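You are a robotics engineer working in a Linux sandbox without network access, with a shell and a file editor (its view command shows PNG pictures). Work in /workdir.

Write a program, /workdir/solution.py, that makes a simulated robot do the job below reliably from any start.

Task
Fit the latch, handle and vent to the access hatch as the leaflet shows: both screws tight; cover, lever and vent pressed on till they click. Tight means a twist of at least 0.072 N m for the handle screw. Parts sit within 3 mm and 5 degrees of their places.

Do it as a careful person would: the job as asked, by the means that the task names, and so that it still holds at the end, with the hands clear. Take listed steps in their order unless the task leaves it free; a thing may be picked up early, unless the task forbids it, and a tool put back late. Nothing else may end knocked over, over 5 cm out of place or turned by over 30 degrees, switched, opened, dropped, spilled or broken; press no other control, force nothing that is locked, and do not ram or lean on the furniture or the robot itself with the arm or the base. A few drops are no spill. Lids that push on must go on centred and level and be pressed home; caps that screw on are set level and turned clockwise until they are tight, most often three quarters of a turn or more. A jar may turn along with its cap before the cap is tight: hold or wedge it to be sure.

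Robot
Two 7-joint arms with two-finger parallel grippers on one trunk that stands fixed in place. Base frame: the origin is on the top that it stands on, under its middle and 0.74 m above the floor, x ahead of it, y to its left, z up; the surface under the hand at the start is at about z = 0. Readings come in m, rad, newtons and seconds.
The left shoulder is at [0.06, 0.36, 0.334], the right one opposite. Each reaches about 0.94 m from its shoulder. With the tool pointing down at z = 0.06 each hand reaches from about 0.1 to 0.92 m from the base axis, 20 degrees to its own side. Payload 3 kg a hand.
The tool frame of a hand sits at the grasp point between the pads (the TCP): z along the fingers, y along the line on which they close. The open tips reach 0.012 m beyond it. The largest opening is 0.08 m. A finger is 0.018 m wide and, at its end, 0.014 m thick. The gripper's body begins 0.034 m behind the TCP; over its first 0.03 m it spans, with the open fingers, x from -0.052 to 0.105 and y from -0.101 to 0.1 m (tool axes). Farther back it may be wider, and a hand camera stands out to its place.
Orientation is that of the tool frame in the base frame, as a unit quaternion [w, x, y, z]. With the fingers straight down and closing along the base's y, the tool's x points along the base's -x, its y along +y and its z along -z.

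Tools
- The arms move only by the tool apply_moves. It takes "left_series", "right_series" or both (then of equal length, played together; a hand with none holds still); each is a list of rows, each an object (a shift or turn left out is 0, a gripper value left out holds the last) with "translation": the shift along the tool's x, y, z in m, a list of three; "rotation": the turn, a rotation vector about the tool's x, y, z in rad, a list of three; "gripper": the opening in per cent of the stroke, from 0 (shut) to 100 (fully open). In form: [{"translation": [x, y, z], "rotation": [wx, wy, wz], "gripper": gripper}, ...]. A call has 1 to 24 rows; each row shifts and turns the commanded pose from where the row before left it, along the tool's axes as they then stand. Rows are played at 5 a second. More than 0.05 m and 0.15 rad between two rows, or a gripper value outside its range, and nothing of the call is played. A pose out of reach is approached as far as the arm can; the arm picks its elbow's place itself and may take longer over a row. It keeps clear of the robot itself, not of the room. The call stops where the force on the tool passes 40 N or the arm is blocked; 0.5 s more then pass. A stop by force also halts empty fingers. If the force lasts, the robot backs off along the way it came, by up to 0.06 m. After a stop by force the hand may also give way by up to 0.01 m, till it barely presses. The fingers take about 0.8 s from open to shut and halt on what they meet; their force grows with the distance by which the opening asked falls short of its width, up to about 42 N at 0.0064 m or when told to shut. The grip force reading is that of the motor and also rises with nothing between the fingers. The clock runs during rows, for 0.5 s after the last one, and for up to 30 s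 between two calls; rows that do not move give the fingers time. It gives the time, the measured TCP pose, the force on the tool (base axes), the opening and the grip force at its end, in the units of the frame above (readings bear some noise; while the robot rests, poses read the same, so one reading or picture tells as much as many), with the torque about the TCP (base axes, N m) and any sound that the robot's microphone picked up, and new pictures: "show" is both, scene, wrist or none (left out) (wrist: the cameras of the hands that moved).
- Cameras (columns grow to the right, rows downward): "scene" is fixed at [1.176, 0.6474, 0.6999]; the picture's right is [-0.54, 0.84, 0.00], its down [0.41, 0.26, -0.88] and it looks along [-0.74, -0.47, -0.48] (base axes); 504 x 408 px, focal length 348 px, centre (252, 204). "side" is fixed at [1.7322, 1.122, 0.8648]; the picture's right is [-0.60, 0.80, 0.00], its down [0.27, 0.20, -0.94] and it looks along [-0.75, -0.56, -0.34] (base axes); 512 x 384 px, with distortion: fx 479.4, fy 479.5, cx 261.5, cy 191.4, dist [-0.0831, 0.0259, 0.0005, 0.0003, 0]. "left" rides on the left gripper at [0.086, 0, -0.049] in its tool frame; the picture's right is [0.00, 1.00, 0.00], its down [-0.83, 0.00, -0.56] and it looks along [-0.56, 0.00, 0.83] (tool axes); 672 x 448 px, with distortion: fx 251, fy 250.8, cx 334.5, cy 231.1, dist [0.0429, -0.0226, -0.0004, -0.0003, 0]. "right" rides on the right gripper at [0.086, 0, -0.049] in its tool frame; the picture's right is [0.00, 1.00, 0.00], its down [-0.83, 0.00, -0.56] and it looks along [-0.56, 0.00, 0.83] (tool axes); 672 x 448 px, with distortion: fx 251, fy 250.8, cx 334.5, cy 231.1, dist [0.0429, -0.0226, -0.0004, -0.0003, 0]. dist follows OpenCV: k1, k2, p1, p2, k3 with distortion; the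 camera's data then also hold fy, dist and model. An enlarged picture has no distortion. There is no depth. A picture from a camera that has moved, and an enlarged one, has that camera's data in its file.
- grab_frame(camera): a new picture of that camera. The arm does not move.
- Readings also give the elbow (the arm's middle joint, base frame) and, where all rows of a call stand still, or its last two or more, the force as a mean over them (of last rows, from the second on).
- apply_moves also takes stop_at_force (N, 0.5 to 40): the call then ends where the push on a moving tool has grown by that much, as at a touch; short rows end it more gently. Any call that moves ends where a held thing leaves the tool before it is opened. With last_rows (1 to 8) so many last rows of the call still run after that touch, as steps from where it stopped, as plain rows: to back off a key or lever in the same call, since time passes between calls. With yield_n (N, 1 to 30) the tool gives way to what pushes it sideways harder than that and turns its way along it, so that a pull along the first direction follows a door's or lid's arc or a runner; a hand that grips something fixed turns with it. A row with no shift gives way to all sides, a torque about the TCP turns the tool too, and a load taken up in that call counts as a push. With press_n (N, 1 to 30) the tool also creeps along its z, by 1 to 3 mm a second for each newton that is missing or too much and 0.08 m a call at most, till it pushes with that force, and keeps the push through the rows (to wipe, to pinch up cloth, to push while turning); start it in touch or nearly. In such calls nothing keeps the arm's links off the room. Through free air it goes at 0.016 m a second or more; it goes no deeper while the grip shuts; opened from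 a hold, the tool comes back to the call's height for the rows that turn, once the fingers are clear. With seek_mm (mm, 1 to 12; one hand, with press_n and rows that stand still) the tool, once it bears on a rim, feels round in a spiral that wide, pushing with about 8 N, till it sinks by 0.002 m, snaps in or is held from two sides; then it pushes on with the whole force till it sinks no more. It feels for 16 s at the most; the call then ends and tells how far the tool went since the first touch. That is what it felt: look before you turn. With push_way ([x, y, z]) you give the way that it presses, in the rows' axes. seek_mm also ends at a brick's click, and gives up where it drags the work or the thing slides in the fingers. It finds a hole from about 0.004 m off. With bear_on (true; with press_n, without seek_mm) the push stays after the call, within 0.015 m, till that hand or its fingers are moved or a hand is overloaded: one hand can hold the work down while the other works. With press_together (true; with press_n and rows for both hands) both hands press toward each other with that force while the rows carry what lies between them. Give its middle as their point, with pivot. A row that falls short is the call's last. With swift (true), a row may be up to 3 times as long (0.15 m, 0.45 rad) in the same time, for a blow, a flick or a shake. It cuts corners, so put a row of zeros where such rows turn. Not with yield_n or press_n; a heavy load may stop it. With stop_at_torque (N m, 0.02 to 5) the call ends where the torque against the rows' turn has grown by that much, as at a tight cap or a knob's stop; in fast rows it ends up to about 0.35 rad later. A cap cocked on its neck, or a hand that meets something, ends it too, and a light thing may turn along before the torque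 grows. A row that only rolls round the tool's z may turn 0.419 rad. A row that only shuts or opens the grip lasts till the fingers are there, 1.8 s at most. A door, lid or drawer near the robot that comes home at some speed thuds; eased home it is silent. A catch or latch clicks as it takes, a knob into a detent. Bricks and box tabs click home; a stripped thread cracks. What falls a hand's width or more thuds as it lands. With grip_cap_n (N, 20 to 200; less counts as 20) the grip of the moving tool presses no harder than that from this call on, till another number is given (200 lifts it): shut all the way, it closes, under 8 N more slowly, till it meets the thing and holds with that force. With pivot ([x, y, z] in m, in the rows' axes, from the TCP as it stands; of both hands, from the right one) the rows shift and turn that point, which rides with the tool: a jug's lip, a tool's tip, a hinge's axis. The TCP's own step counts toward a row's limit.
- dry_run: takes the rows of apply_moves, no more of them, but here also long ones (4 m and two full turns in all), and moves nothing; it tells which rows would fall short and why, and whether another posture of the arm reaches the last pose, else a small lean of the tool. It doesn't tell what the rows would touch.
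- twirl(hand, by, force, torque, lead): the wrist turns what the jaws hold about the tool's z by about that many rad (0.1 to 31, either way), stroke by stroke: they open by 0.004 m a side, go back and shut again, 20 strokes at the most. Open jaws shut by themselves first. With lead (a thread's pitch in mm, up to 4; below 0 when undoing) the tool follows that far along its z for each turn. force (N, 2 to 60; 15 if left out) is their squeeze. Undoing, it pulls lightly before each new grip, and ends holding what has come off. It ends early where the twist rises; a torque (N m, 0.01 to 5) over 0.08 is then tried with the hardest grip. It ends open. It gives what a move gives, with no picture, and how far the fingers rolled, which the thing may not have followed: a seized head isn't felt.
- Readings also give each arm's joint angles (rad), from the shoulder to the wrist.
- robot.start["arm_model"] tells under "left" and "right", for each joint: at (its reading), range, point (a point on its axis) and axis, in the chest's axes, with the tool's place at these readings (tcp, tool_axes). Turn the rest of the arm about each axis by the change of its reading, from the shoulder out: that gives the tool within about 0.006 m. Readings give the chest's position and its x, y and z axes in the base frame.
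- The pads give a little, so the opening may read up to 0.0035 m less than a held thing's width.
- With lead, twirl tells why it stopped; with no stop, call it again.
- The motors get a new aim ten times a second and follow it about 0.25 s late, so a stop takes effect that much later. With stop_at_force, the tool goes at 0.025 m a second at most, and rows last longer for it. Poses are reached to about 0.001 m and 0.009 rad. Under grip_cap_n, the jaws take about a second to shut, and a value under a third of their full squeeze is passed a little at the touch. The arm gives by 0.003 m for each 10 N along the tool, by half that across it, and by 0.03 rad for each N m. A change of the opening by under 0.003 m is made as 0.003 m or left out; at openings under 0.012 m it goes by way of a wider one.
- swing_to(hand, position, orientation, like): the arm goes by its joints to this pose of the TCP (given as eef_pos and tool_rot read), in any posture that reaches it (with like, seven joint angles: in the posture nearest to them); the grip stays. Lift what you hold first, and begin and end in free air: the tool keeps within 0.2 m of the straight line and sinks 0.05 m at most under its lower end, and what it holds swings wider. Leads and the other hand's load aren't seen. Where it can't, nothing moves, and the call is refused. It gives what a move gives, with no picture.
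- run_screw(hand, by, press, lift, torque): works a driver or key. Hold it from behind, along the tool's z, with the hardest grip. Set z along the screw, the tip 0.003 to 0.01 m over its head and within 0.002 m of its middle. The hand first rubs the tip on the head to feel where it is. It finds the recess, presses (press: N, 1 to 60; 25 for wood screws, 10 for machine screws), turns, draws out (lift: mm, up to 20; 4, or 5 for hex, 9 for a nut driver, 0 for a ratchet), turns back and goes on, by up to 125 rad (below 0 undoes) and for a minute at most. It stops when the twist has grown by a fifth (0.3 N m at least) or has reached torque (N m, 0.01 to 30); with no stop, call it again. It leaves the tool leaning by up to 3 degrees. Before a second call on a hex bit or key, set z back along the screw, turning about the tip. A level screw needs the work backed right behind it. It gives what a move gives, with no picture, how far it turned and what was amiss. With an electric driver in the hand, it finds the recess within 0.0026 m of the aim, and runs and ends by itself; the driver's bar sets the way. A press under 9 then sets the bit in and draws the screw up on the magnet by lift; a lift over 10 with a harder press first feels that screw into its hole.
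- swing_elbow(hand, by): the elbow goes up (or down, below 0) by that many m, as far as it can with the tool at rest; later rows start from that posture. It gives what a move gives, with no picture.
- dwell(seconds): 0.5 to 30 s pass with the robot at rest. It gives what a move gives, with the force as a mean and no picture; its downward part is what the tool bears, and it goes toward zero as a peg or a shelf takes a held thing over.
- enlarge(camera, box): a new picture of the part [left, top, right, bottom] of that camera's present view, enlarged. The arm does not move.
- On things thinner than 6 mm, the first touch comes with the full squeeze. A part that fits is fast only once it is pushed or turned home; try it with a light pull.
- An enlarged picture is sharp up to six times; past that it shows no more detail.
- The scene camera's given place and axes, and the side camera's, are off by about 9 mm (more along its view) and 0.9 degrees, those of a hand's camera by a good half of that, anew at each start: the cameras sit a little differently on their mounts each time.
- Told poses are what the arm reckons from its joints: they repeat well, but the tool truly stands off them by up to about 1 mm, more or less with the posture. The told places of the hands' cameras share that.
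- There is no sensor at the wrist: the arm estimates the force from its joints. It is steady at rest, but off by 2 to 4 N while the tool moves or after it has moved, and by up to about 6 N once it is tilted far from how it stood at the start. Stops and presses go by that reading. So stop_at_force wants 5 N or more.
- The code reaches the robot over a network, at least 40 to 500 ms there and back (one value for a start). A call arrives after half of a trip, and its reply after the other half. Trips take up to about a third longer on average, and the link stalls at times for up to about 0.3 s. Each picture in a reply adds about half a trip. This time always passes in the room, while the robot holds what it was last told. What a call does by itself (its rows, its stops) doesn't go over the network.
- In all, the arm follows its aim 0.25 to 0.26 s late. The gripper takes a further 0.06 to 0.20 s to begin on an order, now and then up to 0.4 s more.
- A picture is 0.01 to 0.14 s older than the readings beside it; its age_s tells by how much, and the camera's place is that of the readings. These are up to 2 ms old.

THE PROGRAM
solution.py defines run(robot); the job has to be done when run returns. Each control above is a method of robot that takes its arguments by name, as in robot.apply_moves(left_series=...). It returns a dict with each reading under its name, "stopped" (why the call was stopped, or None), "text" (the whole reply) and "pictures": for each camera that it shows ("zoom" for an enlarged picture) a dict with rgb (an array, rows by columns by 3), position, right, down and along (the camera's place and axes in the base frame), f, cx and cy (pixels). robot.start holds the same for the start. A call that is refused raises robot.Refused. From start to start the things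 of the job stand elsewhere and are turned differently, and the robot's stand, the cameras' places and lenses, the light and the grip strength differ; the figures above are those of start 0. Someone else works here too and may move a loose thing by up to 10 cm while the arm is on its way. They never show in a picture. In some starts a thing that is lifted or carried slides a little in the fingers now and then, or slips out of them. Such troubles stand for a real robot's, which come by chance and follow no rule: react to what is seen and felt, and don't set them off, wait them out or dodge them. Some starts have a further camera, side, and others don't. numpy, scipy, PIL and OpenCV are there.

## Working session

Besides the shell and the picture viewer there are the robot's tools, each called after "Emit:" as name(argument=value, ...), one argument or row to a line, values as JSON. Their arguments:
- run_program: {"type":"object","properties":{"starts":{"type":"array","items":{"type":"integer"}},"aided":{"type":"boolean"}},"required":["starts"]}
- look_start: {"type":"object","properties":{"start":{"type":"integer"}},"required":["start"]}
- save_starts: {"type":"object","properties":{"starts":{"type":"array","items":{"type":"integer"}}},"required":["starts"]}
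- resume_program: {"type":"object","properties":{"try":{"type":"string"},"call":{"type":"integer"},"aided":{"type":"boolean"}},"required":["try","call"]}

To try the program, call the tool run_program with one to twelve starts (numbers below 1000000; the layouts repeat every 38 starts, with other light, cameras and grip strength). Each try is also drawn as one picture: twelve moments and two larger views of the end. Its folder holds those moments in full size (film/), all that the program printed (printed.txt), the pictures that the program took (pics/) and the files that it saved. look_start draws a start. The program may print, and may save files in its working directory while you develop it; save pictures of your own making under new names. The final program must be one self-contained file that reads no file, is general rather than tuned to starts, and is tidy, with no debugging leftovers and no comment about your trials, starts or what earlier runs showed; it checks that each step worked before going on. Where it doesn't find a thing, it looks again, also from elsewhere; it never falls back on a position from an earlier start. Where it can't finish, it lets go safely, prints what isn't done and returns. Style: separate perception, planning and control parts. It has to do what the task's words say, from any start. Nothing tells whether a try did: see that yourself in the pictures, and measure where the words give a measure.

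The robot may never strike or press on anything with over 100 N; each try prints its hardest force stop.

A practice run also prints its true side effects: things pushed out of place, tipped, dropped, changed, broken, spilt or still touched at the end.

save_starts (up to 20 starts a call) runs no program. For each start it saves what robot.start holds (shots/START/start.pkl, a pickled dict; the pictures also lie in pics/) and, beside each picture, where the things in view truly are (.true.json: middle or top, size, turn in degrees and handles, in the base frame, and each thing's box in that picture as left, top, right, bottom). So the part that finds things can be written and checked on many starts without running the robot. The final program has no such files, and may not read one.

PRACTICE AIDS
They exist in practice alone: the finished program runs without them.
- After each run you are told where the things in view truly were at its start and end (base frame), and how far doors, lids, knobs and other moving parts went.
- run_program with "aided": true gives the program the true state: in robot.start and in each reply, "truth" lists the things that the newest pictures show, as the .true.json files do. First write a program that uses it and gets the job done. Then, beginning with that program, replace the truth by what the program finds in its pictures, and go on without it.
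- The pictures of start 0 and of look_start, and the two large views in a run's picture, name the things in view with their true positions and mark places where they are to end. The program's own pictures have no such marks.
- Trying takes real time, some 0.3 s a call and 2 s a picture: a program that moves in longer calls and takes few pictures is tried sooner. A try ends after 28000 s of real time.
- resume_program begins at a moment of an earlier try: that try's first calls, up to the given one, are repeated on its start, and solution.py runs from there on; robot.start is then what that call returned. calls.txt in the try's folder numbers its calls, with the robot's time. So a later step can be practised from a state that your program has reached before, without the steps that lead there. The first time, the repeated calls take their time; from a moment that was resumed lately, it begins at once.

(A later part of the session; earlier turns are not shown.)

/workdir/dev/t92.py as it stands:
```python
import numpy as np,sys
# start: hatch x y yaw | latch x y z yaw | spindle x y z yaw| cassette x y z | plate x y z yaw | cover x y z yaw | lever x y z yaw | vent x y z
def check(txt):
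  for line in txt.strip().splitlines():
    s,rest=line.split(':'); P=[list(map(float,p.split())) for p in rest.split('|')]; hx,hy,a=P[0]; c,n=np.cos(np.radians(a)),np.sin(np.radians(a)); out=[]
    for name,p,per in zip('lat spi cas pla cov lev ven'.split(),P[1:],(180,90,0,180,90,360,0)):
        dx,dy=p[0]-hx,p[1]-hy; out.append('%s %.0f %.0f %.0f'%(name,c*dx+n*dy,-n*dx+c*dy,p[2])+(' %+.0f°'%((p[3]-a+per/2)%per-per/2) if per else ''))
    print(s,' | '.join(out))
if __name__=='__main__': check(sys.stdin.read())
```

```bash
cd /workdir/dev; cmp ../solution.py /tmp/solution_v2.py && echo same; python3 t92.py <<'EOF'
412:528 111 180|467 180 31 -179|467 153 54 179|467 154 45|466 153 56 179|466 153 62 180|466 102 91 179|590 93 53
413:545 113 179|486 183 31 179|485 157 54 176|485 157 45|484 156 56 -1|484 157 62 -92|483 106 91 178|607 93 53
414:544 106 179|484 176 31 179|484 150 54 178|484 150 45|483 150 56 -1|483 150 62 179|482 99 91 179|606 88 53
415:517 102 -178|454 169 31 -178|455 144 54 -178|454 144 45|454 142 56 2|454 143 62 2|455 92 91 -178|579 86 53
416:617 116 178|558 187 31 178|557 161 54 -89|557 161 45|557 161 56 -2|557 160 62 178|556 109 91 180|679 97 53
417:630 146 180|568 217 31 179|568 190 54 -2|568 190 45|569 189 56 0|568 189 62 180|567 138 91 178|692 128 53
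418:584 114 180|523 184 31 180|523 157 54 88|523 157 45|522 157 56 -180|522 157 62 180|520 106 91 177|646 97 53
419:509 83 173|457 160 31 173|453 134 54 172|453 134 45|452 133 56 173|453 133 62 173|446 82 91 173|568 58 53
420:506 198 79|587 247 31 79|560 251 54 167|560 252 45|558 251 56 -101|559 251 62 169|509 260 91 80|477 140 53
421:536 183 21|620 141 31 21|611 166 54 -159|611 165 45|609 166 56 -159|610 166 62 -158|586 229 72 20|713 189 11
422:577 132 -177|512 199 31 -177|514 172 54 -86|514 172 45|514 171 56 3|513 171 62 3|516 120 91 -177|640 118 53
423:615 159 -177|548 226 31 -177|550 199 54 -86|550 199 45|551 198 56 3|551 198 62 3|555 147 91 -176|678 145 53
EOF
cd ../runs/048_start421; grep -n "run_screw" calls.txt; ls pics | grep zoom.png | sort -n | awk 'NR>170 && NR<260' | tr '\n' ' '
```

```text
same
412 lat 61 -69 31 +1° | spi 61 -42 54 -1° | cas 61 -43 45 | pla 62 -42 56 -1° | cov 62 -42 62 +0° | lev 62 9 91 -1° | ven -62 18 53
413 lat 60 -69 31 +0° | spi 61 -43 54 -3° | cas 61 -43 45 | pla 62 -42 56 +0° | cov 62 -43 62 -1° | lev 62 8 91 -1° | ven -62 19 53
414 lat 61 -69 31 +0° | spi 61 -43 54 -1° | cas 61 -43 45 | pla 62 -43 56 +0° | cov 62 -43 62 +0° | lev 62 8 91 +0° | ven -62 17 53
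415 lat 61 -69 31 +0° | spi 60 -44 54 +0° | cas 61 -44 45 | pla 62 -42 56 +0° | cov 62 -43 62 +0° | lev 62 8 91 +0° | ven -61 18 53
416 lat 61 -69 31 +0° | spi 62 -43 54 +3° | cas 62 -43 45 | pla 62 -43 56 +0° | cov 61 -42 62 +0° | lev 61 9 91 +2° | ven -63 17 53
417 lat 62 -71 31 -1° | spi 62 -44 54 -2° | cas 62 -44 45 | pla 61 -43 56 +0° | cov 62 -43 62 +0° | lev 63 8 91 -2° | ven -62 18 53
418 lat 61 -70 31 +0° | spi 61 -43 54 -2° | cas 61 -43 45 | pla 62 -43 56 +0° | cov 62 -43 62 +0° | lev 64 8 91 -3° | ven -62 17 53
419 lat 61 -70 31 +0° | spi 62 -44 54 -1° | cas 62 -44 45 | pla 63 -43 56 +0° | cov 62 -43 62 +0° | lev 62 9 91 +0° | ven -62 18 53
420 lat 64 -70 31 +0° | spi 62 -43 54 -2° | cas 63 -43 45 | pla 62 -41 56 +0° | cov 62 -42 62 +0° | lev 61 9 91 +1° | ven -62 17 53
421 lat 63 -69 31 +0° | spi 64 -43 54 +0° | cas 64 -44 45 | pla 62 -42 56 +0° | cov 63 -42 62 +1° | lev 63 25 72 -1° | ven 167 -58 11
422 lat 61 -70 31 +0° | spi 61 -43 54 +1° | cas 61 -43 45 | pla 61 -42 56 +0° | cov 62 -42 62 +0° | lev 62 9 91 +0° | ven -62 17 53
423 lat 63 -70 31 +0° | spi 63 -43 54 +1° | cas 63 -43 45 | pla 62 -42 56 +0° | cov 62 -42 62 +0° | lev 61 9 91 +1° | ven -62 17 53
432:432 918.5 s run_screw
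447:447 959.0 s run_screw
567_zoom.png 572_zoom.png 579_zoom.png 581_zoom.png 584_zoom.png 589_zoom.png 592_zoom.png 593_zoom.png 596_zoom.png 597_zoom.png 604_zoom.png 606_zoom.png 608_zoom.png 610_zoom.png 612_zoom.png 614_zoom.png 616_zoom.png 618_zoom.png 620_zoom.png 622_zoom.png 624_zoom.png 626_zoom.png 628_zoom.png 631_zoom.png 633_zoom.png 635_zoom.png 637_zoom.png 639_zoom.png 641_zoom.png 643_zoom.png 645_zoom.png 647_zoom.png 649_zoom.png 651_zoom.png 653_zoom.png 655_zoom.png 657_zoom.png 660_zoom.png 662_zoom.png 666_zoom.png 668_zoom.png 670_zoom.png 672_zoom.png 674_zoom.png 676_zoom.png 678_zoom.png 680_zoom.png 682_zoom.png 688_zoom.png 690_zoom.png 691_zoom.png 693_zoom.png 694_zoom.png 700_zoom.png 701_zoom.png 707_zoom.png 708_zoom.png 715_zoom.png 716_zoom.png 719_zoom.png 720_zoom.png 722_zoom.png 723_zoom.png 729_zoom.png 730_zoom.png 744_zoom.png 746_zoom.png 748_zoom.png 750_zoom.png 752_zoom.png 754_zoom.png 757_zoom.png 759_zoom.png 761_zoom.png 763_zoom.png 765_zoom.png 767_zoom.png 769_zoom.png 771_zoom.png 773_zoom.png 775_zoom.png 777_zoom.png 780_zoom.png 782_zoom.png 785_zoom.png 787_zoom.png 789_zoom.png 791_zoom.png 793_zoom.png 
```

View /workdir/runs/048_start421/film.png

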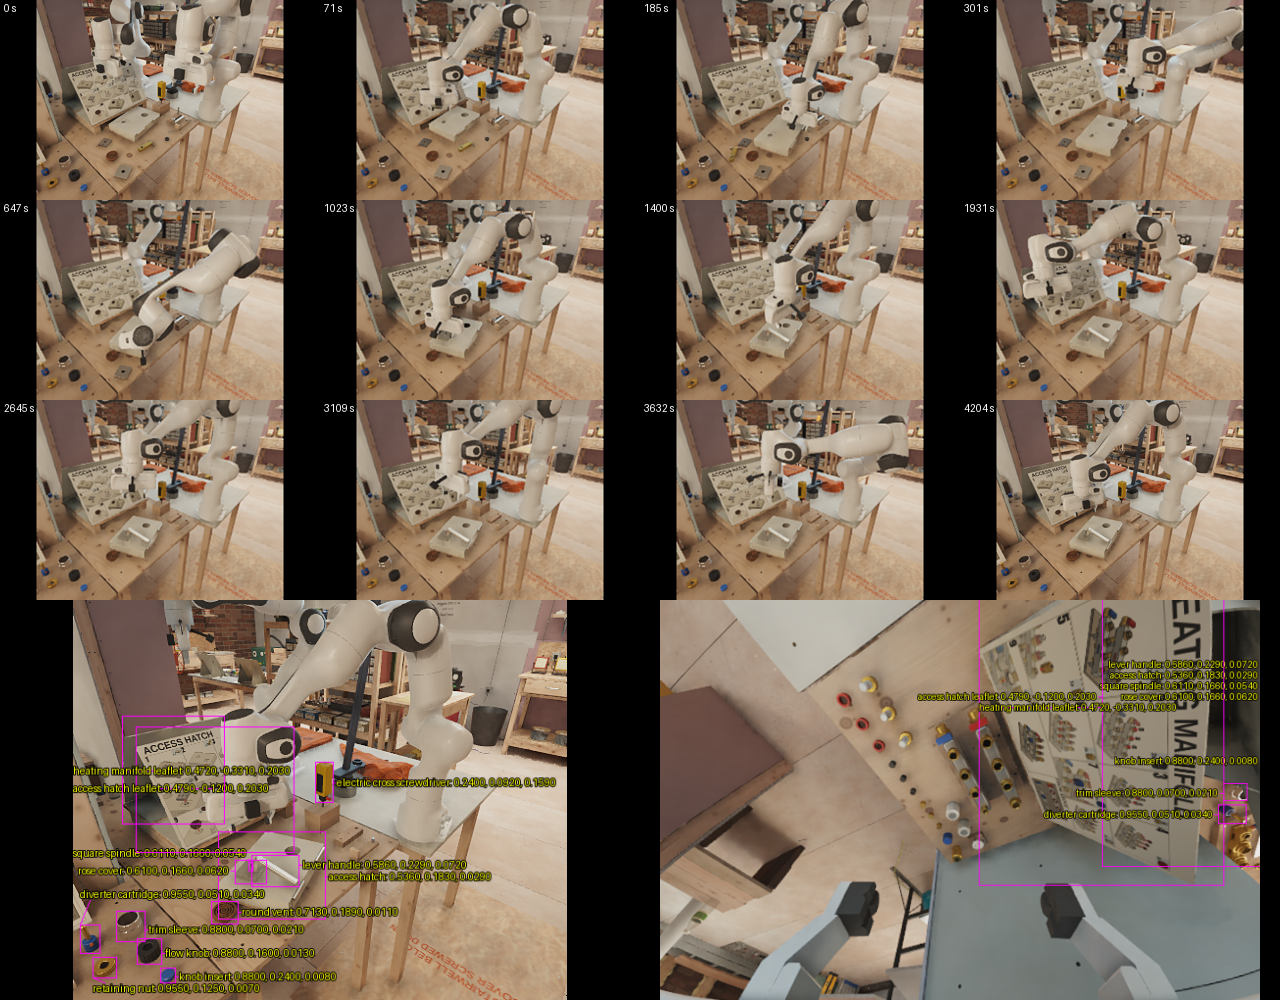

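```bash
cd /workdir && cat runs/048_start421/printed.txt | head -80 && sed -n 440,720p runs/048_start421/calls.txt | cut -c1-160
```

```text
Trouble while trying to fit the cassette: the fingers met something on their way to the cassette.
Trouble while trying to fit the lever: the lever was not found.
Trouble while trying to fit the lever: the lever was not found.
Trouble while trying to fit the lever: the lever was not found.
Trouble while trying to fit the lever: the lever was not found.
Trouble while trying to fit the lever: the lever was not found.
Trouble while trying to fit the lever: the lever was not found.
Trouble while trying to fit the lever: the lever was not found.
Trouble while trying to fit the lever: the lever was not found.
Trouble while trying to fit the lever: the lever was not found.
Trouble while trying to fit the lever: the lever was not found.
Trouble while trying to fit the lever: the lever was not found.
Trouble while trying to fit the lever: the lever was not found.
Trouble while trying to fit the lever: the lever was not found.
Trouble while trying to fit the lever: the lever was not found.
Not done: fit the lever, fit the vent.
440 929.2 s enlarge
441 931.3 s apply_moves
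442 931.6 s enlarge
443 931.9 s enlarge
444 933.2 s apply_moves
445 933.4 s enlarge
446 934.5 s apply_moves
447 959.0 s run_screw
448 960.3 s apply_moves
449 962.0 s swing_to
450 962.1 s enlarge
451 965.2 s swing_to
452 965.4 s enlarge
453 966.5 s enlarge
454 969.5 s swing_to
455 969.6 s enlarge
456 971.0 s apply_moves
457 975.3 s apply_moves
458 976.4 s apply_moves
459 978.7 s apply_moves
460 980.0 s apply_moves
461 982.9 s swing_to
462 983.3 s enlarge
463 986.4 s swing_to
464 986.6 s enlarge
465 988.9 s swing_to
466 989.1 s enlarge
467 992.9 s swing_to
468 993.1 s enlarge
469 995.9 s swing_to
470 996.1 s enlarge
471 999.9 s swing_to
472 1000.1 s enlarge
473 1003.4 s swing_to
474 1003.5 s enlarge
475 1004.9 s apply_moves
476 1009.2 s apply_moves
477 1010.5 s apply_moves
478 1013.4 s apply_moves
479 1013.6 s enlarge
480 1015.7 s swing_to
481 1015.9 s enlarge
482 1016.5 s enlarge
483 1017.9 s apply_moves
484 1018.1 s enlarge
485 1018.5 s enlarge
486 1019.7 s apply_moves
487 1023.3 s apply_moves
488 1024.4 s apply_moves
489 1026.3 s apply_moves
490 1028.8 s apply_moves
491 1030.0 s swing_to
492 1033.2 s apply_moves
493 1035.9 s apply_moves
494 1036.8 s apply_moves
495 1038.3 s apply_moves
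496 1039.8 s apply_moves
497 1041.0 s swing_to
498 1041.2 s enlarge
499 1043.6 s swing_to
500 1043.8 s enlarge
501 1047.0 s swing_to
502 1047.2 s enlarge
503 1052.7 s swing_to
504 1053.0 s enlarge
505 1073.3 s swing_to
506 1075.4 s swing_to
507 1075.6 s enlarge
508 1078.1 s apply_moves
509 1081.8 s apply_moves
510 1083.1 s apply_moves
511 1086.0 s apply_moves
512 1086.2 s enlarge
513 1089.9 s swing_to
514 1092.0 s swing_to
515 1093.6 s swing_to
516 1093.8 s enlarge
517 1095.7 s apply_moves
518 1098.0 s apply_moves
519 1099.1 s apply_moves
520 1101.0 s apply_moves
521 1102.5 s apply_moves
522 1105.4 s swing_to
523 1105.7 s enlarge
524 1109.1 s swing_to
525 1109.4 s enlarge
526 1116.5 s swing_to
527 1119.1 s swing_to
528 1119.3 s enlarge
529 1121.0 s apply_moves
530 1123.7 s apply_moves
531 1125.0 s apply_moves
532 1126.8 s apply_moves
533 1127.0 s enlarge
534 1130.7 s swing_to
535 1133.8 s swing_to
536 1134.1 s enlarge
537 1134.7 s enlarge
538 1136.1 s apply_moves
539 1136.4 s enlarge
540 1137.0 s enlarge
541 1138.1 s apply_moves
542 1140.2 s apply_moves
543 1141.3 s apply_moves
544 1144.1 s apply_moves
545 1145.6 s apply_moves
546 1149.0 s swing_to
547 1149.2 s enlarge
548 1152.6 s swing_to
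549 1153.0 s enlarge
550 1158.7 s swing_to
551 1159.0 s enlarge
552 1162.7 s swing_to
553 1162.9 s enlarge
554 1165.1 s swing_to
555 1165.3 s enlarge
556 1168.6 s swing_to
557 1168.8 s enlarge
558 1170.8 s swing_to
559 1171.0 s enlarge
560 1174.6 s swing_to
561 1174.8 s enlarge
562 1178.4 s swing_to
563 1178.7 s enlarge
564 1182.4 s swing_to
565 1182.6 s enlarge
566 1185.3 s swing_to
567 1185.5 s enlarge
568 1190.0 s swing_to
569 1190.3 s enlarge
570 1192.1 s swing_to
571 1192.3 s enlarge
572 1196.2 s swing_to
573 1196.4 s enlarge
574 1203.5 s swing_to
575 1203.8 s enlarge
576 1208.3 s swing_to
577 1208.5 s enlarge
578 1212.4 s swing_to
579 1212.6 s enlarge
580 1218.3 s swing_to
581 1218.5 s enlarge
582 1223.1 s swing_to
583 1223.3 s enlarge
584 1225.5 s swing_to
585 1225.7 s enlarge
586 1229.3 s swing_to
587 1229.6 s enlarge
588 1232.3 s swing_to
589 1232.5 s enlarge
590 1234.6 s swing_to
591 1234.8 s enlarge
592 1237.7 s swing_to
593 1237.9 s enlarge
594 1239.7 s swing_to
595 1239.9 s enlarge
596 1242.6 s swing_to
597 1242.8 s enlarge
598 1247.2 s swing_to
599 1247.4 s enlarge
600 1250.2 s swing_to
601 1252.5 s swing_to
602 1252.8 s enlarge
603 1255.0 s swing_to
604 1255.2 s enlarge
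605 1257.3 s swing_to
606 1260.0 s swing_to
607 1260.2 s enlarge
608 1261.9 s swing_to
609 1262.2 s enlarge
610 1264.5 s swing_to
611 1264.8 s enlarge
612 1267.0 s swing_to
613 1267.2 s enlarge
614 1275.1 s swing_to
615 1275.4 s enlarge
616 1278.6 s swing_to
617 1278.8 s enlarge
618 1280.8 s swing_to
619 1281.0 s enlarge
620 1284.4 s swing_to
621 1284.6 s enlarge
622 1294.0 s swing_to
623 1294.2 s enlarge
624 1295.9 s apply_moves
625 1299.8 s apply_moves
626 1301.0 s apply_moves
627 1303.1 s apply_moves
628 1305.0 s apply_moves
629 1305.2 s enlarge
630 1307.2 s swing_to
631 1307.4 s enlarge
632 1308.1 s enlarge
633 1309.5 s apply_moves
634 1309.6 s enlarge
635 1310.4 s enlarge
636 1311.5 s apply_moves
637 1313.5 s apply_moves
638 1314.4 s apply_moves
639 1316.0 s apply_moves
640 1317.1 s apply_moves
641 1317.3 s enlarge
642 1318.1 s enlarge
643 1319.2 s apply_moves
644 1321.2 s apply_moves
645 1322.1 s apply_moves
646 1323.7 s apply_moves
647 1324.8 s apply_moves
648 1325.0 s enlarge
649 1325.8 s enlarge
650 1326.8 s apply_moves
651 1328.7 s apply_moves
652 1329.6 s apply_moves
653 1330.9 s apply_moves
654 1332.0 s apply_moves
655 1332.3 s enlarge
656 1333.1 s enlarge
657 1334.6 s apply_moves
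658 1335.9 s swing_to
659 1336.1 s enlarge
660 1336.9 s enlarge
661 1338.2 s apply_moves
662 1338.4 s enlarge
663 1339.2 s enlarge
664 1340.3 s apply_moves
665 1342.3 s apply_moves
666 1343.2 s apply_moves
667 1344.7 s apply_moves
668 1345.8 s apply_moves
669 1346.1 s enlarge
670 1346.9 s enlarge
671 1348.0 s apply_moves
672 1350.2 s apply_moves
673 1351.7 s apply_moves
674 1354.0 s apply_moves
675 1355.5 s apply_moves
676 1359.5 s apply_moves
677 1363.0 s apply_moves
678 1366.1 s apply_moves
679 1367.0 s apply_moves
680 1368.1 s apply_moves
681 1370.4 s apply_moves
682 1372.0 s apply_moves
683 1373.4 s swing_to
684 1373.6 s enlarge
685 1377.0 s swing_to
686 1377.2 s enlarge
687 1383.4 s swing_to
688 1383.6 s enlarge
689 1386.7 s swing_to
690 1386.9 s enlarge
691 1391.1 s swing_to
692 1391.4 s enlarge
693 1395.9 s swing_to
694 1396.1 s enlarge
695 1399.9 s swing_to
696 1400.1 s enlarge
697 1401.7 s swing_to
698 1401.9 s enlarge
699 1405.2 s swing_to
700 1405.4 s enlarge
701 1410.0 s swing_to
702 1410.2 s enlarge
703 1413.3 s swing_to
704 1413.5 s enlarge
705 1416.5 s swing_to
706 1416.7 s enlarge
707 1418.8 s swing_to
708 1419.0 s enlarge
709 1421.8 s swing_to
710 1422.0 s enlarge
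711 1423.9 s swing_to
712 1424.1 s enlarge
713 1426.8 s swing_to
714 1427.0 s enlarge
715 1431.4 s swing_to
716 1431.6 s enlarge
717 1434.4 s swing_to
718 1436.7 s swing_to
719 1436.9 s enlarge
720 1439.4 s swing_to
```

```bash
cd /workdir && cat src/c_search.py
```

```text
# ======================================================================================
# Perception: searching the bench
# ======================================================================================

def edge_pixels(picture):
    """The pixels on edges, with a second pixel further along the edge, and how plain each edge is."""
    across, down = (cv2.Sobel(picture.tones, cv2.CV_32F, *order, scale=1 / 8) for order in ((1, 0), (0, 1)))
    xx, yy, xy = np.sum(across * across, 2), np.sum(down * down, 2), np.sum(across * down, 2)
    strength = np.sqrt((xx + yy) / 2 + np.hypot((xx - yy) / 2, xy))
    rows, columns = np.nonzero(strength > 0.014)
    angles = np.arctan2(2 * xy[rows, columns], (xx - yy)[rows, columns]) / 2
    pixels, normals = np.column_stack([columns, rows]), np.column_stack([np.cos(angles), np.sin(angles)])
    peak = strength[rows, columns]
    keep = (peak >= sample(strength, pixels + normals)) & (peak > sample(strength, pixels - normals))
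    keep &= picture.shows(pixels)
    return pixels[keep], (pixels + normals[:, ::-1] * (-1, 1))[keep], (peak ** 2 / (peak ** 2 + 0.045 ** 2))[keep]


def unexplained_edges(picture, known):
    """The picture's edge pixels without those that belong to the known shapes at their poses."""
    pixels, further, belief = picture.edges
    drawn = np.zeros((*picture.size[::-1], 2), np.float32)
    for shape, pose in known:
        points, tangents, _, _ = visible_edges(shape, apply(inverse(pose), place_of(picture.pose)))
        (starts, depth), (ends, _) = (picture.project(apply(pose, points + side * shape.spacing * tangents))
                                      for side in (-0.6, 0.6))
        for i in np.nonzero(picture.shows(starts, -20))[0]:
            cv2.line(drawn, starts[i].round().astype(int), ends[i].round().astype(int),
                     unit(ends[i] - starts[i]).tolist(), max(3, round(2.5 * MM * picture.focal / depth[i])))
    keep = np.abs(np.sum(drawn[pixels[:, 1], pixels[:, 0]] * (further - pixels), 1)) < 0.95
    return pixels[keep], further[keep], belief[keep]


def outline_of(solid):
    shape = Shape()
    shape.solids = [solid]
    return shape.corners()


class EdgeMap:
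    """The edges of several pictures laid onto level planes over a patch, sorted by their direction.

    Edges at a plane's height fall together in all pictures. The patch is given in the origin's axes.
    """

    DIRECTIONS = 8
    LAYER = 4 * MM

    def __init__(self, pictures, origin, patch, cell, known=()):
        self.pictures, self.origin, self.cell = pictures, origin, cell
        self.known = [solid for shape, pose in known for solid in shape.placed(pose)]
        self.edges = [unexplained_edges(picture, known) for picture in pictures]
        self.low = np.array(patch[0], float)
        self.size = np.ceil((patch[1] - self.low) / cell).astype(int) + 1
        self.grid = np.stack(np.meshgrid(*(np.arange(n) for n in self.size)), -1) * cell + self.low
        self.layers = {}

    def cells(self, picture, directions, height):
        """Where rays from the camera meet the plane."""
        eye = apply(inverse(self.origin), place_of(picture.pose))
        ways = directions @ self.origin[:3, :3]
        return (eye[:2] + ways[:, :2] * (height - eye[2]) / np.minimum(ways[:, 2:], -0.05) - self.low) / self.cell

    def seen(self, picture, height):
        """Which cells of the plane a picture shows."""
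        def paint(directions, value):
            hull = cv2.convexHull(self.cells(picture, directions, height).astype(np.float32))
            cv2.fillConvexPoly(mask, np.round(hull * 8).astype(np.int32), value, shift=3)

        mask = np.zeros(self.size[::-1], np.uint8)
        paint(picture.ray(np.array([(0, 0), (1, 0), (1, 1), (0, 1)]) * (picture.size - 9) + 4), 1)
        for solid in [*self.known, *picture.in_the_way]:
            corners = outline_of(solid)
            if corners[:, 2].max() > height + 1 * MM:
                corners[:, 2] = np.maximum(corners[:, 2], height)
                paint(unit(corners - place_of(picture.pose)), 0)
        return cv2.erode(mask, np.ones((3, 3), np.uint8))

    def layer(self, index):
        if index not in self.layers:
            height = index * self.LAYER
            total = np.zeros((*self.size[::-1], self.DIRECTIONS), np.float32)
            count = np.zeros(self.size[::-1], np.float32)
            for picture, (pixels, further, belief) in zip(self.pictures, self.edges):
                mask = self.seen(picture, height)
                x, y, w, h = cv2.boundingRect(mask)
                if w * h:
                    at, to = (self.cells(picture, picture.ray(p), height) - (x, y) for p in (pixels, further))
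                    keep = np.all((at > 0) & (at < (w - 1, h - 1)), 1)
                    angles = np.arctan2(*(to - at)[keep].T[::-1]) * self.DIRECTIONS / math.pi
                    columns, rows = np.round(at[keep]).astype(int).T
                    found = np.zeros((h, w, self.DIRECTIONS), np.float32)
                    for near in (np.floor(angles), np.floor(angles) + 1):
                        np.maximum.at(found, (rows, columns, near.astype(int) % self.DIRECTIONS),
                                      (belief[keep] * np.minimum(2 - 2 * np.abs(angles - near), 1)).astype(np.float32))
                    found = 0.3 * found + 0.7 * cv2.dilate(found, np.ones((3, 3), np.uint8))
                    total[y:y + h, x:x + w] += found * mask[y:y + h, x:x + w, None]
                    count += mask
            mean = total / (count[..., None] + 0.4)
            clutter = cv2.blur(mean.mean(2), (9, 9))
            self.layers[index] = np.ascontiguousarray((mean - clutter[..., None]).transpose(2, 0, 1))
        return self.layers[index]

    def scores(self, points, tangents, weights):
        """How well edge points match the map, for each cell that their origin may lie over."""
        scores = np.zeros(self.size[::-1], np.float32)
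        directions = np.round(np.arctan2(tangents[:, 1], tangents[:, 0]) * self.DIRECTIONS / math.pi).astype(int)
        steps = np.round(points / (self.cell, self.cell, self.LAYER)).astype(int)
        w, h = self.size
        for (x, y, z), direction, weight in zip(steps, directions % self.DIRECTIONS, weights / weights.sum()):
            into = scores[max(-y, 0):h - max(y, 0), max(-x, 0):w - max(x, 0)]
            cv2.scaleAdd(self.layer(z)[direction, max(y, 0):h + min(y, 0), max(x, 0):w + min(x, 0)], weight, into, into)
        return scores

    def search(self, shape, pose, yaws, allowed, count=1, most=48):
        """The best places of a shape that lies like the pose over the origin, turned by any of the yaws."""
        points, tangents, _, weights = visible_edges(shape, apply(inverse(pose), (0.01, 0.02, 3)))
        chosen = np.unique(np.linspace(0, len(points) - 1, most).round().astype(int))
        points, tangents, weights = apply(pose, points[chosen]), tangents[chosen] @ pose[:3, :3].T, weights[chosen]
        best, best_yaw = np.full(self.size[::-1], -1, np.float32), np.zeros(self.size[::-1], np.float32)
        for yaw in yaws:
            rotation = rotations(EZ, yaw)
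            scores = self.scores(points @ rotation.T, tangents @ rotation.T, weights)
            best_yaw[scores > best] = yaw
            np.maximum(best, scores, out=best)
        return self.peaks(best, best_yaw, pose, allowed, count)

    def peaks(self, best, best_yaw, pose, allowed, count):
        best, found = np.where(allowed, best, np.float32(-1)), []
        for _ in range(count):
            _, score, _, cell = cv2.minMaxLoc(best)
            x, y = self.low + np.array(cell) * self.cell
            found.append((score, self.origin @ flat(x, y, 0, best_yaw[cell[::-1]]) @ pose))
            cv2.circle(best, cell, round(14 * MM / self.cell), -1, -1)
        return found

    def spots(self, height):
        """How much each cell of a plane stands out from its surroundings, in all pictures that show it."""
        total, count = np.zeros((2, *self.size[::-1]), np.float32)
        width = 2 * round(13 * MM / self.cell) + 1
        for picture in self.pictures:
            mask = self.seen(picture, height)
            x, y, w, h = cv2.boundingRect(mask)
            if w * h:
                points = np.dstack([self.grid[y:y + h, x:x + w], np.full((h, w), height)])
                tones = sample(picture.tones, picture.project(apply(self.origin, points))[0])
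                levels = np.clip((tones - (2, -1, -1)) * (70, 110, 110), 0, 255)
                step = (levels - cv2.medianBlur(levels.astype(np.uint8), width)) / (70, 110, 110)
                contrast = np.clip(-step[..., 1] / 0.3, 0, 0.75) + np.clip(np.abs(step[..., 0]) / 0.9, 0, 0.6)
                total[y:y + h, x:x + w] += np.minimum(contrast, 1) * mask[y:y + h, x:x + w]
                count += mask
        return total / (count + 0.3)

    def search_screws(self, level, allowed, count):
        """The best places of spots that look like a screw lying at that level."""
        spots = cv2.GaussianBlur(self.spots(level + 3 * MM), (0, 0), 0.6 * MM / self.cell)
        lying = SCREW.lying(SCREW.ups[0], 0, 0, 0, level)
        axis = unit(lying[:3, 2] * (1, 1, 0))
        basis = np.array([axis, np.cross(EZ, axis)]) * MM

        def mean_at(rotation, places):
            steps = np.round(np.array(places) @ basis @ rotation.T / self.cell).astype(int) + margin
            return sum(padded[y:y + self.size[1], x:x + self.size[0]] for x, y, _ in steps) / len(places)

        margin = round(22 * MM / self.cell)
        padded = np.pad(spots, margin)
        best, best_yaw = np.full((2, *self.size[::-1]), -1, np.float32)
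        for yaw in np.arange(36) * 10 * DEG:
            rotation = rotations(EZ, yaw)
            inner = [mean_at(rotation, [(x + dx, 0) for dx in (-2.5, 0, 2.5)]) for x in (-8.5, 0, 8)]
            head = mean_at(rotation, [(10.5, -3.2), (10.5, 3.2)]) - mean_at(rotation, [(-10.5, -3.6), (-10.5, 3.6)])
            ends = [mean_at(rotation, [(side * x, y) for x in (17, 19) for y in (-1, 1)]) for side in (-1, 1)]
            sides = [mean_at(rotation, [(x, side * 7.5) for x in (-11, -6, -1, 4)]) for side in (-1, 1)]
            scores = (0.5 * np.min(inner, 0) + 0.5 * np.mean(inner, 0) + 0.2 * head
                      - 0.7 * np.max(ends, 0) - 0.35 * sum(sides))
            best_yaw[scores > best] = yaw
            np.maximum(best, scores, out=best)
        return self.peaks(best, best_yaw, lying, allowed, count)


def yellow_places(picture):
    """Where the yellow blobs of a picture would be if they were the driver's grip, with their sizes."""
    tones, eye = picture.tones, place_of(picture.pose)
    yellow = ((tones[..., 1] - np.median(tones[..., 1]) > 0.75) & (tones[..., 2] > 0.3)).astype(np.uint8)
    _, _, boxes, centres = cv2.connectedComponentsWithStats(cv2.morphologyEx(yellow, cv2.MORPH_CLOSE, np.ones((5, 5))))
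    for area, ray in zip(boxes[1:, cv2.CC_STAT_AREA], picture.ray(centres[1:])):
        distance = (0.17 - eye[2]) / min(ray[2], -0.2)
        size = area * (distance / picture.focal) ** 2 * (ray @ picture.pose[:3, 2]) ** 3
        if area > 40 and 600 * MM ** 2 < size < 8000 * MM ** 2:
            yield area, eye + ray * distance


def find_bench(picture, near):
    """The score and the pose of the holders, with the driver near a place."""
    edges = EdgeMap([picture], shift(near[0], near[1]), np.array([[-0.5, -0.5], [0.5, 0.5]]), 4 * MM)
    return edges.search(LANDMARKS, np.eye(4), np.arange(180) * 2 * DEG, np.linalg.norm(edges.grid, axis=-1) < 0.07,
                        most=150)[0]


def refine_bench(pictures, bench, known):
    edges = EdgeMap(pictures, bench, np.array([[-0.12, -0.1], [0.16, 0.28]]), 2 * MM, known)
    _, pose = edges.search(HOLDERS, np.eye(4), np.arange(-6, 6, 0.7) * DEG, np.linalg.norm(edges.grid, axis=-1) < 0.05,
                           most=200)[0]
    return Fit(pictures, HOLDERS, pose, spread(3, 3, 0, 0, 0, 1), 3 * MM, edges.known)


MOUNT_SPREAD = spread(4, 4, 9, 0.5, 0.5, 0.5)


def find_hatch(pictures, bench, patch, known):
    """The best fit of the hatch, for a camera whose mount may still be off."""
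    edges = EdgeMap(pictures, bench, patch, 4 * MM, known)
    _, pose = edges.search(HATCH.shape, np.eye(4), np.arange(180) * 2 * DEG, True, most=120)[0]
    return max((Fit(pictures, HATCH.shape, pose @ turn(EZ, half), spread(8, 8, 0, 0, 0, 3), reach, edges.known,
                    mount_spread=MOUNT_SPREAD) for half in (0, math.pi) for reach in (16 * MM, 30 * MM)),
               key=lambda fit: fit.score)


def fit_mount(far, near, mount, hatch, blockers):
    """Sets the mount that the pictures share so that all of them agree on the hatch. Gives the last fit."""
    best, random = (None, None), np.random.default_rng(1)
    for attempt in range(8):
        mount[:] = mount if attempt == 0 else twisted(np.eye(4), random.normal(0, MOUNT_SPREAD * (attempt > 1)))
        pose = hatch
        for pictures, reach in ((far, 25), (far, 10), (far + near, 6), (far + near, 2)):
            fit = Fit(pictures, HATCH.shape, pose, spread(5, 5, 0, 0, 0, 2), reach * MM, blockers,
                      mount_spread=MOUNT_SPREAD)
            mount[:], pose = mount @ fit.mount_change, fit.pose
        if best[0] is None or fit.score > best[0].score:
            best = fit, mount.copy()
        if fit.score > 0.82:
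            break
    mount[:] = best[1]
    return best[0]


def best_fit(pictures, shape, poses, pose_spread, reach, blockers, restarts=0, pivot=None, worth="merit"):
    """The best fit from any of the poses, tried again so many times from near the first or the best one."""
    def fit_from(pose, reach, start=0):
        points = apply(pose, shape.corners())
        showing = [picture for picture in pictures if picture.shows(picture.project(points)[0]).mean() > 0.25]
        return Fit(showing or pictures, shape, pose, pose_spread, reach, blockers, pivot, start=start)

    worth, random = operator.attrgetter(worth), np.random.default_rng(1)
    best = max((fit_from(pose, reach) for pose in poses), key=worth)
    for attempt in range(restarts):
        aside = random.normal(0, 0.6 * pose_spread) * (attempt > 1)
        if attempt % 2:
            best = max(best, fit_from(poses[0], reach / 2, aside), key=worth)
        else:
            best = max(best, fit_from(best.first_pose, reach / (1 + attempt % 4), best.state[:6] + aside), key=worth)
    return best


def fit_held_screw(picture, poses, closing, blockers):
    """Finds the head of a pinched screw first, and then how far the shank has swung about it."""
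    def pivot_of(pose):
        top = apply(pose, SCREW_TOP)
        return frame(top, axes_from(top - place_of(picture.pose), closing))

    def best_of(twists, poses, reach):
        starts = [twisted(pivot_of(pose), twist) @ pose for pose in poses for twist in twists]
        return best_fit([picture], SCREW.shape, starts, spread(1, 0.7, 0.2, 4, 8, 4), reach, blockers, 0,
                        pivot_of(poses[0]), "evidence")

    fit = best_of([(x * MM, y * MM, 0, 0, 0, 0) for x in np.arange(-3, 3.1, 0.75) for y in (-0.6, 0, 0.6)],
                  poses, 1.2 * MM)
    swung = best_of([(0, 0, 0, 0, pitch * DEG, 0) for pitch in range(-48, 49, 6)], [fit.pose], 1.2 * MM)
    return swung if swung.evidence > fit.evidence + 1 else fit


def fits_at_seat(kind, pictures, home, guess, blockers):
    """The believable fits of a part that was left at its seat, where it should be at home."""
    least = 0.5
    if kind is SCREW:
        upright = [shift(z=out * MM) for out in range(0, 15, 2)]
        tipped = [shift(z=-5 * MM) @ turn(bearing(around * DEG, 90 * DEG), 11 * DEG) @ shift(z=(5 + out) * MM)
                  for around in range(0, 360, 60) for out in (5, 8.5, 12)]
        fits = [best_fit(pictures, kind.shape, [home @ start for start in starts], spread(0.7, 0.7, 1, 4, 4, 0),
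                         1.5 * MM, blockers, 0, frame(place_of(home))) for starts in (upright, tipped)]
        fits[1].merit -= 0.05
        # An empty hole looks much like a head, so the screw has to fit better than the hole does.
        hole = best_fit(pictures, SCREW_HOLE, [home], spread(0.5, 0.5, 0.2, 0, 0, 0), 1 * MM, blockers)
        least = max(0.55, hole.merit)
    else:
        fits = [best_fit(pictures, kind.shape, [home, guess], SEATED_SPREAD, 3 * MM, blockers, 2)]
    if max(fit.merit for fit in fits) < 0.7:
        fits.append(best_fit(pictures, kind.shape, [guess, home], COCKED_SPREAD, 5 * MM, blockers, 8))
        fits[-1].merit -= 0.05
    return [fit for fit in fits if fit.merit > least]


def attitudes(kind, thorough):
    """The ways a part may lie: its upward side, how high it is propped up, and whether it rests flat."""
    if kind is LEVER:
        rolled = [rotations(EX, roll * DEG) @ rotations(EY, pitch * DEG) @ EZ
                  for pitch in (0, -13, 13) for roll in (0, 65, 90, 115, 180, -65, -90, -115)]
        return ([(up, 0, False) for up in rolled] + [(up, 12 * MM, False) for up in rolled[:8]]
                + [(up, sunk * MM, False) for up in rolled[::8] for sunk in (-14, -28)])
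    if kind is SCREW:
        return ([(bearing(0, slant * DEG), 0, False) for slant in (45, 60, 75, 105, 120)]
                + [(kind.ups[0], 7.3 * MM, False)])
    found = [(up, 0, True) for up in kind.ups[:None if thorough else 1]]
    if thorough:
        arounds = [0] if kind.is_round else np.arange(0, 360 / kind.turns, 45) * DEG
        found += [(bearing(around, slant * DEG), 0, False)
                  for around in arounds for slant in (15, 30, 50, 75, 130, 155)]
        # With its faceplate over an edge, the latch can lie flat on its side.
        found += [(side * EX, -18 * MM, False) for side in (1, -1) if kind is LATCH]
    return found


def search_part(kind, pictures, bench, patch, known, levels, thorough):
    """Fits of the part at the likeliest places in a patch of the bench, the best first.

    Each level is a height, a test of the places at which a part can lie at that height, and whether
    the ground is even there. On even ground a screw shows better as a spot than by its edges.
    """
    cell = 1 * MM if kind is SCREW else np.clip(kind.radius / 18, 1.5 * MM, 3 * MM)
    edges, found = EdgeMap(pictures, bench, patch, cell, known), []
    places = apply(bench, np.dstack([edges.grid, np.zeros(edges.size[::-1])]))
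    for height, can_lie, is_even in levels:
        allowed = np.array([can_lie(row) for row in places])
        if kind is SCREW and is_even:
            found += [(score, pose, True, score - 0.6) for score, pose in edges.search_screws(height, allowed, 4)
                      if score > 0.35]
            continue
        least, doubt = (0.16, 0.12) if kind is SCREW else (0.2, 0)
        for up, raised, is_flat in attitudes(kind, thorough) if allowed.any() else ():
            period = 2 * math.pi / (kind.turns if abs(up[2]) == 1 else 1)
            yaws = [0] if kind.is_round and abs(up[2]) == 1 else np.arange(0, period, 1.6 * cell / kind.radius)
            found += [(score, pose, is_flat, 0.03 * is_flat - doubt) for score, pose in edges.search(
                kind.shape, kind.lying(up, 0, 0, 0, height + raised), yaws, allowed, 2 if is_flat else 1)
                if score > least]
    fits = []
    for _, pose, is_flat, bonus in sorted(found, key=lambda item: -item[0])[:12]:
        fits.append(best_fit(pictures, kind.shape, [pose], LYING_SPREAD if is_flat else PROPPED_SPREAD,
                             (3 if is_flat or kind is SCREW else 8) * MM, edges.known))
        fits[-1].merit += bonus
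    return sorted(fits, key=lambda fit: -fit.merit)


LYING_SPREAD = spread(2, 2, 0.2, 0.3, 0.3, 4)
PROPPED_SPREAD = spread(5, 5, 5, 14, 14, 7)
STANDING_SPREAD = spread(2, 2, 0.5, 2, 2, 8)
DROOPING_SPREAD = spread(1, 1, 1.5, 2, 2, 3)
GLANCE_SPREAD = spread(1, 1, 0.7, 0, 0, 3)
SEATED_SPREAD = spread(1.5, 1.5, 3, 2, 2, 2)
COCKED_SPREAD = spread(2.5, 2.5, 4, 7, 7, 3)
NUDGED_SPREAD = spread(2, 2, 1, 5, 3, 8)
SLID_SPREAD = spread(5, 0.5, 5, 3, 12, 3)
HELD_SPREAD = collections.defaultdict(lambda: spread(1, 0.3, 0.7, 0.5, 1, 1), {
    LEVER: spread(1, 0.4, 1, 2, 2, 2), SPINDLE: spread(1, 0.3, 0.7, 1, 2, 2)})


def resting_like(kind, pose):
    """The poses near the given one in which a part rests flat on the bench or on the hatch."""
    middle, up = apply(pose, kind.middle), pose[2, :3]
    spin = turn(EZ, math.atan2(up[1], up[0]) if kind.is_round and abs(up[2]) < 0.7 else 0)
    pose = pose @ spin
    up = max(kind.ups[:1] if kind is SCREW else kind.ups, key=lambda up: up @ pose[2, :3])
    plain = kind.lying(up, *middle[:2], 0, HATCH_TOP if apply(pose, kind.corners)[:, 2].min() > 0.04 else 0)
    yaw = yaw_of(pose @ inverse(plain))
    turns = (0, 15, -15, 180) if kind is SCREW else (0,)
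    return [frame(middle) @ turn(EZ, yaw + angle * DEG) @ frame(-middle) @ plain for angle in turns]
```

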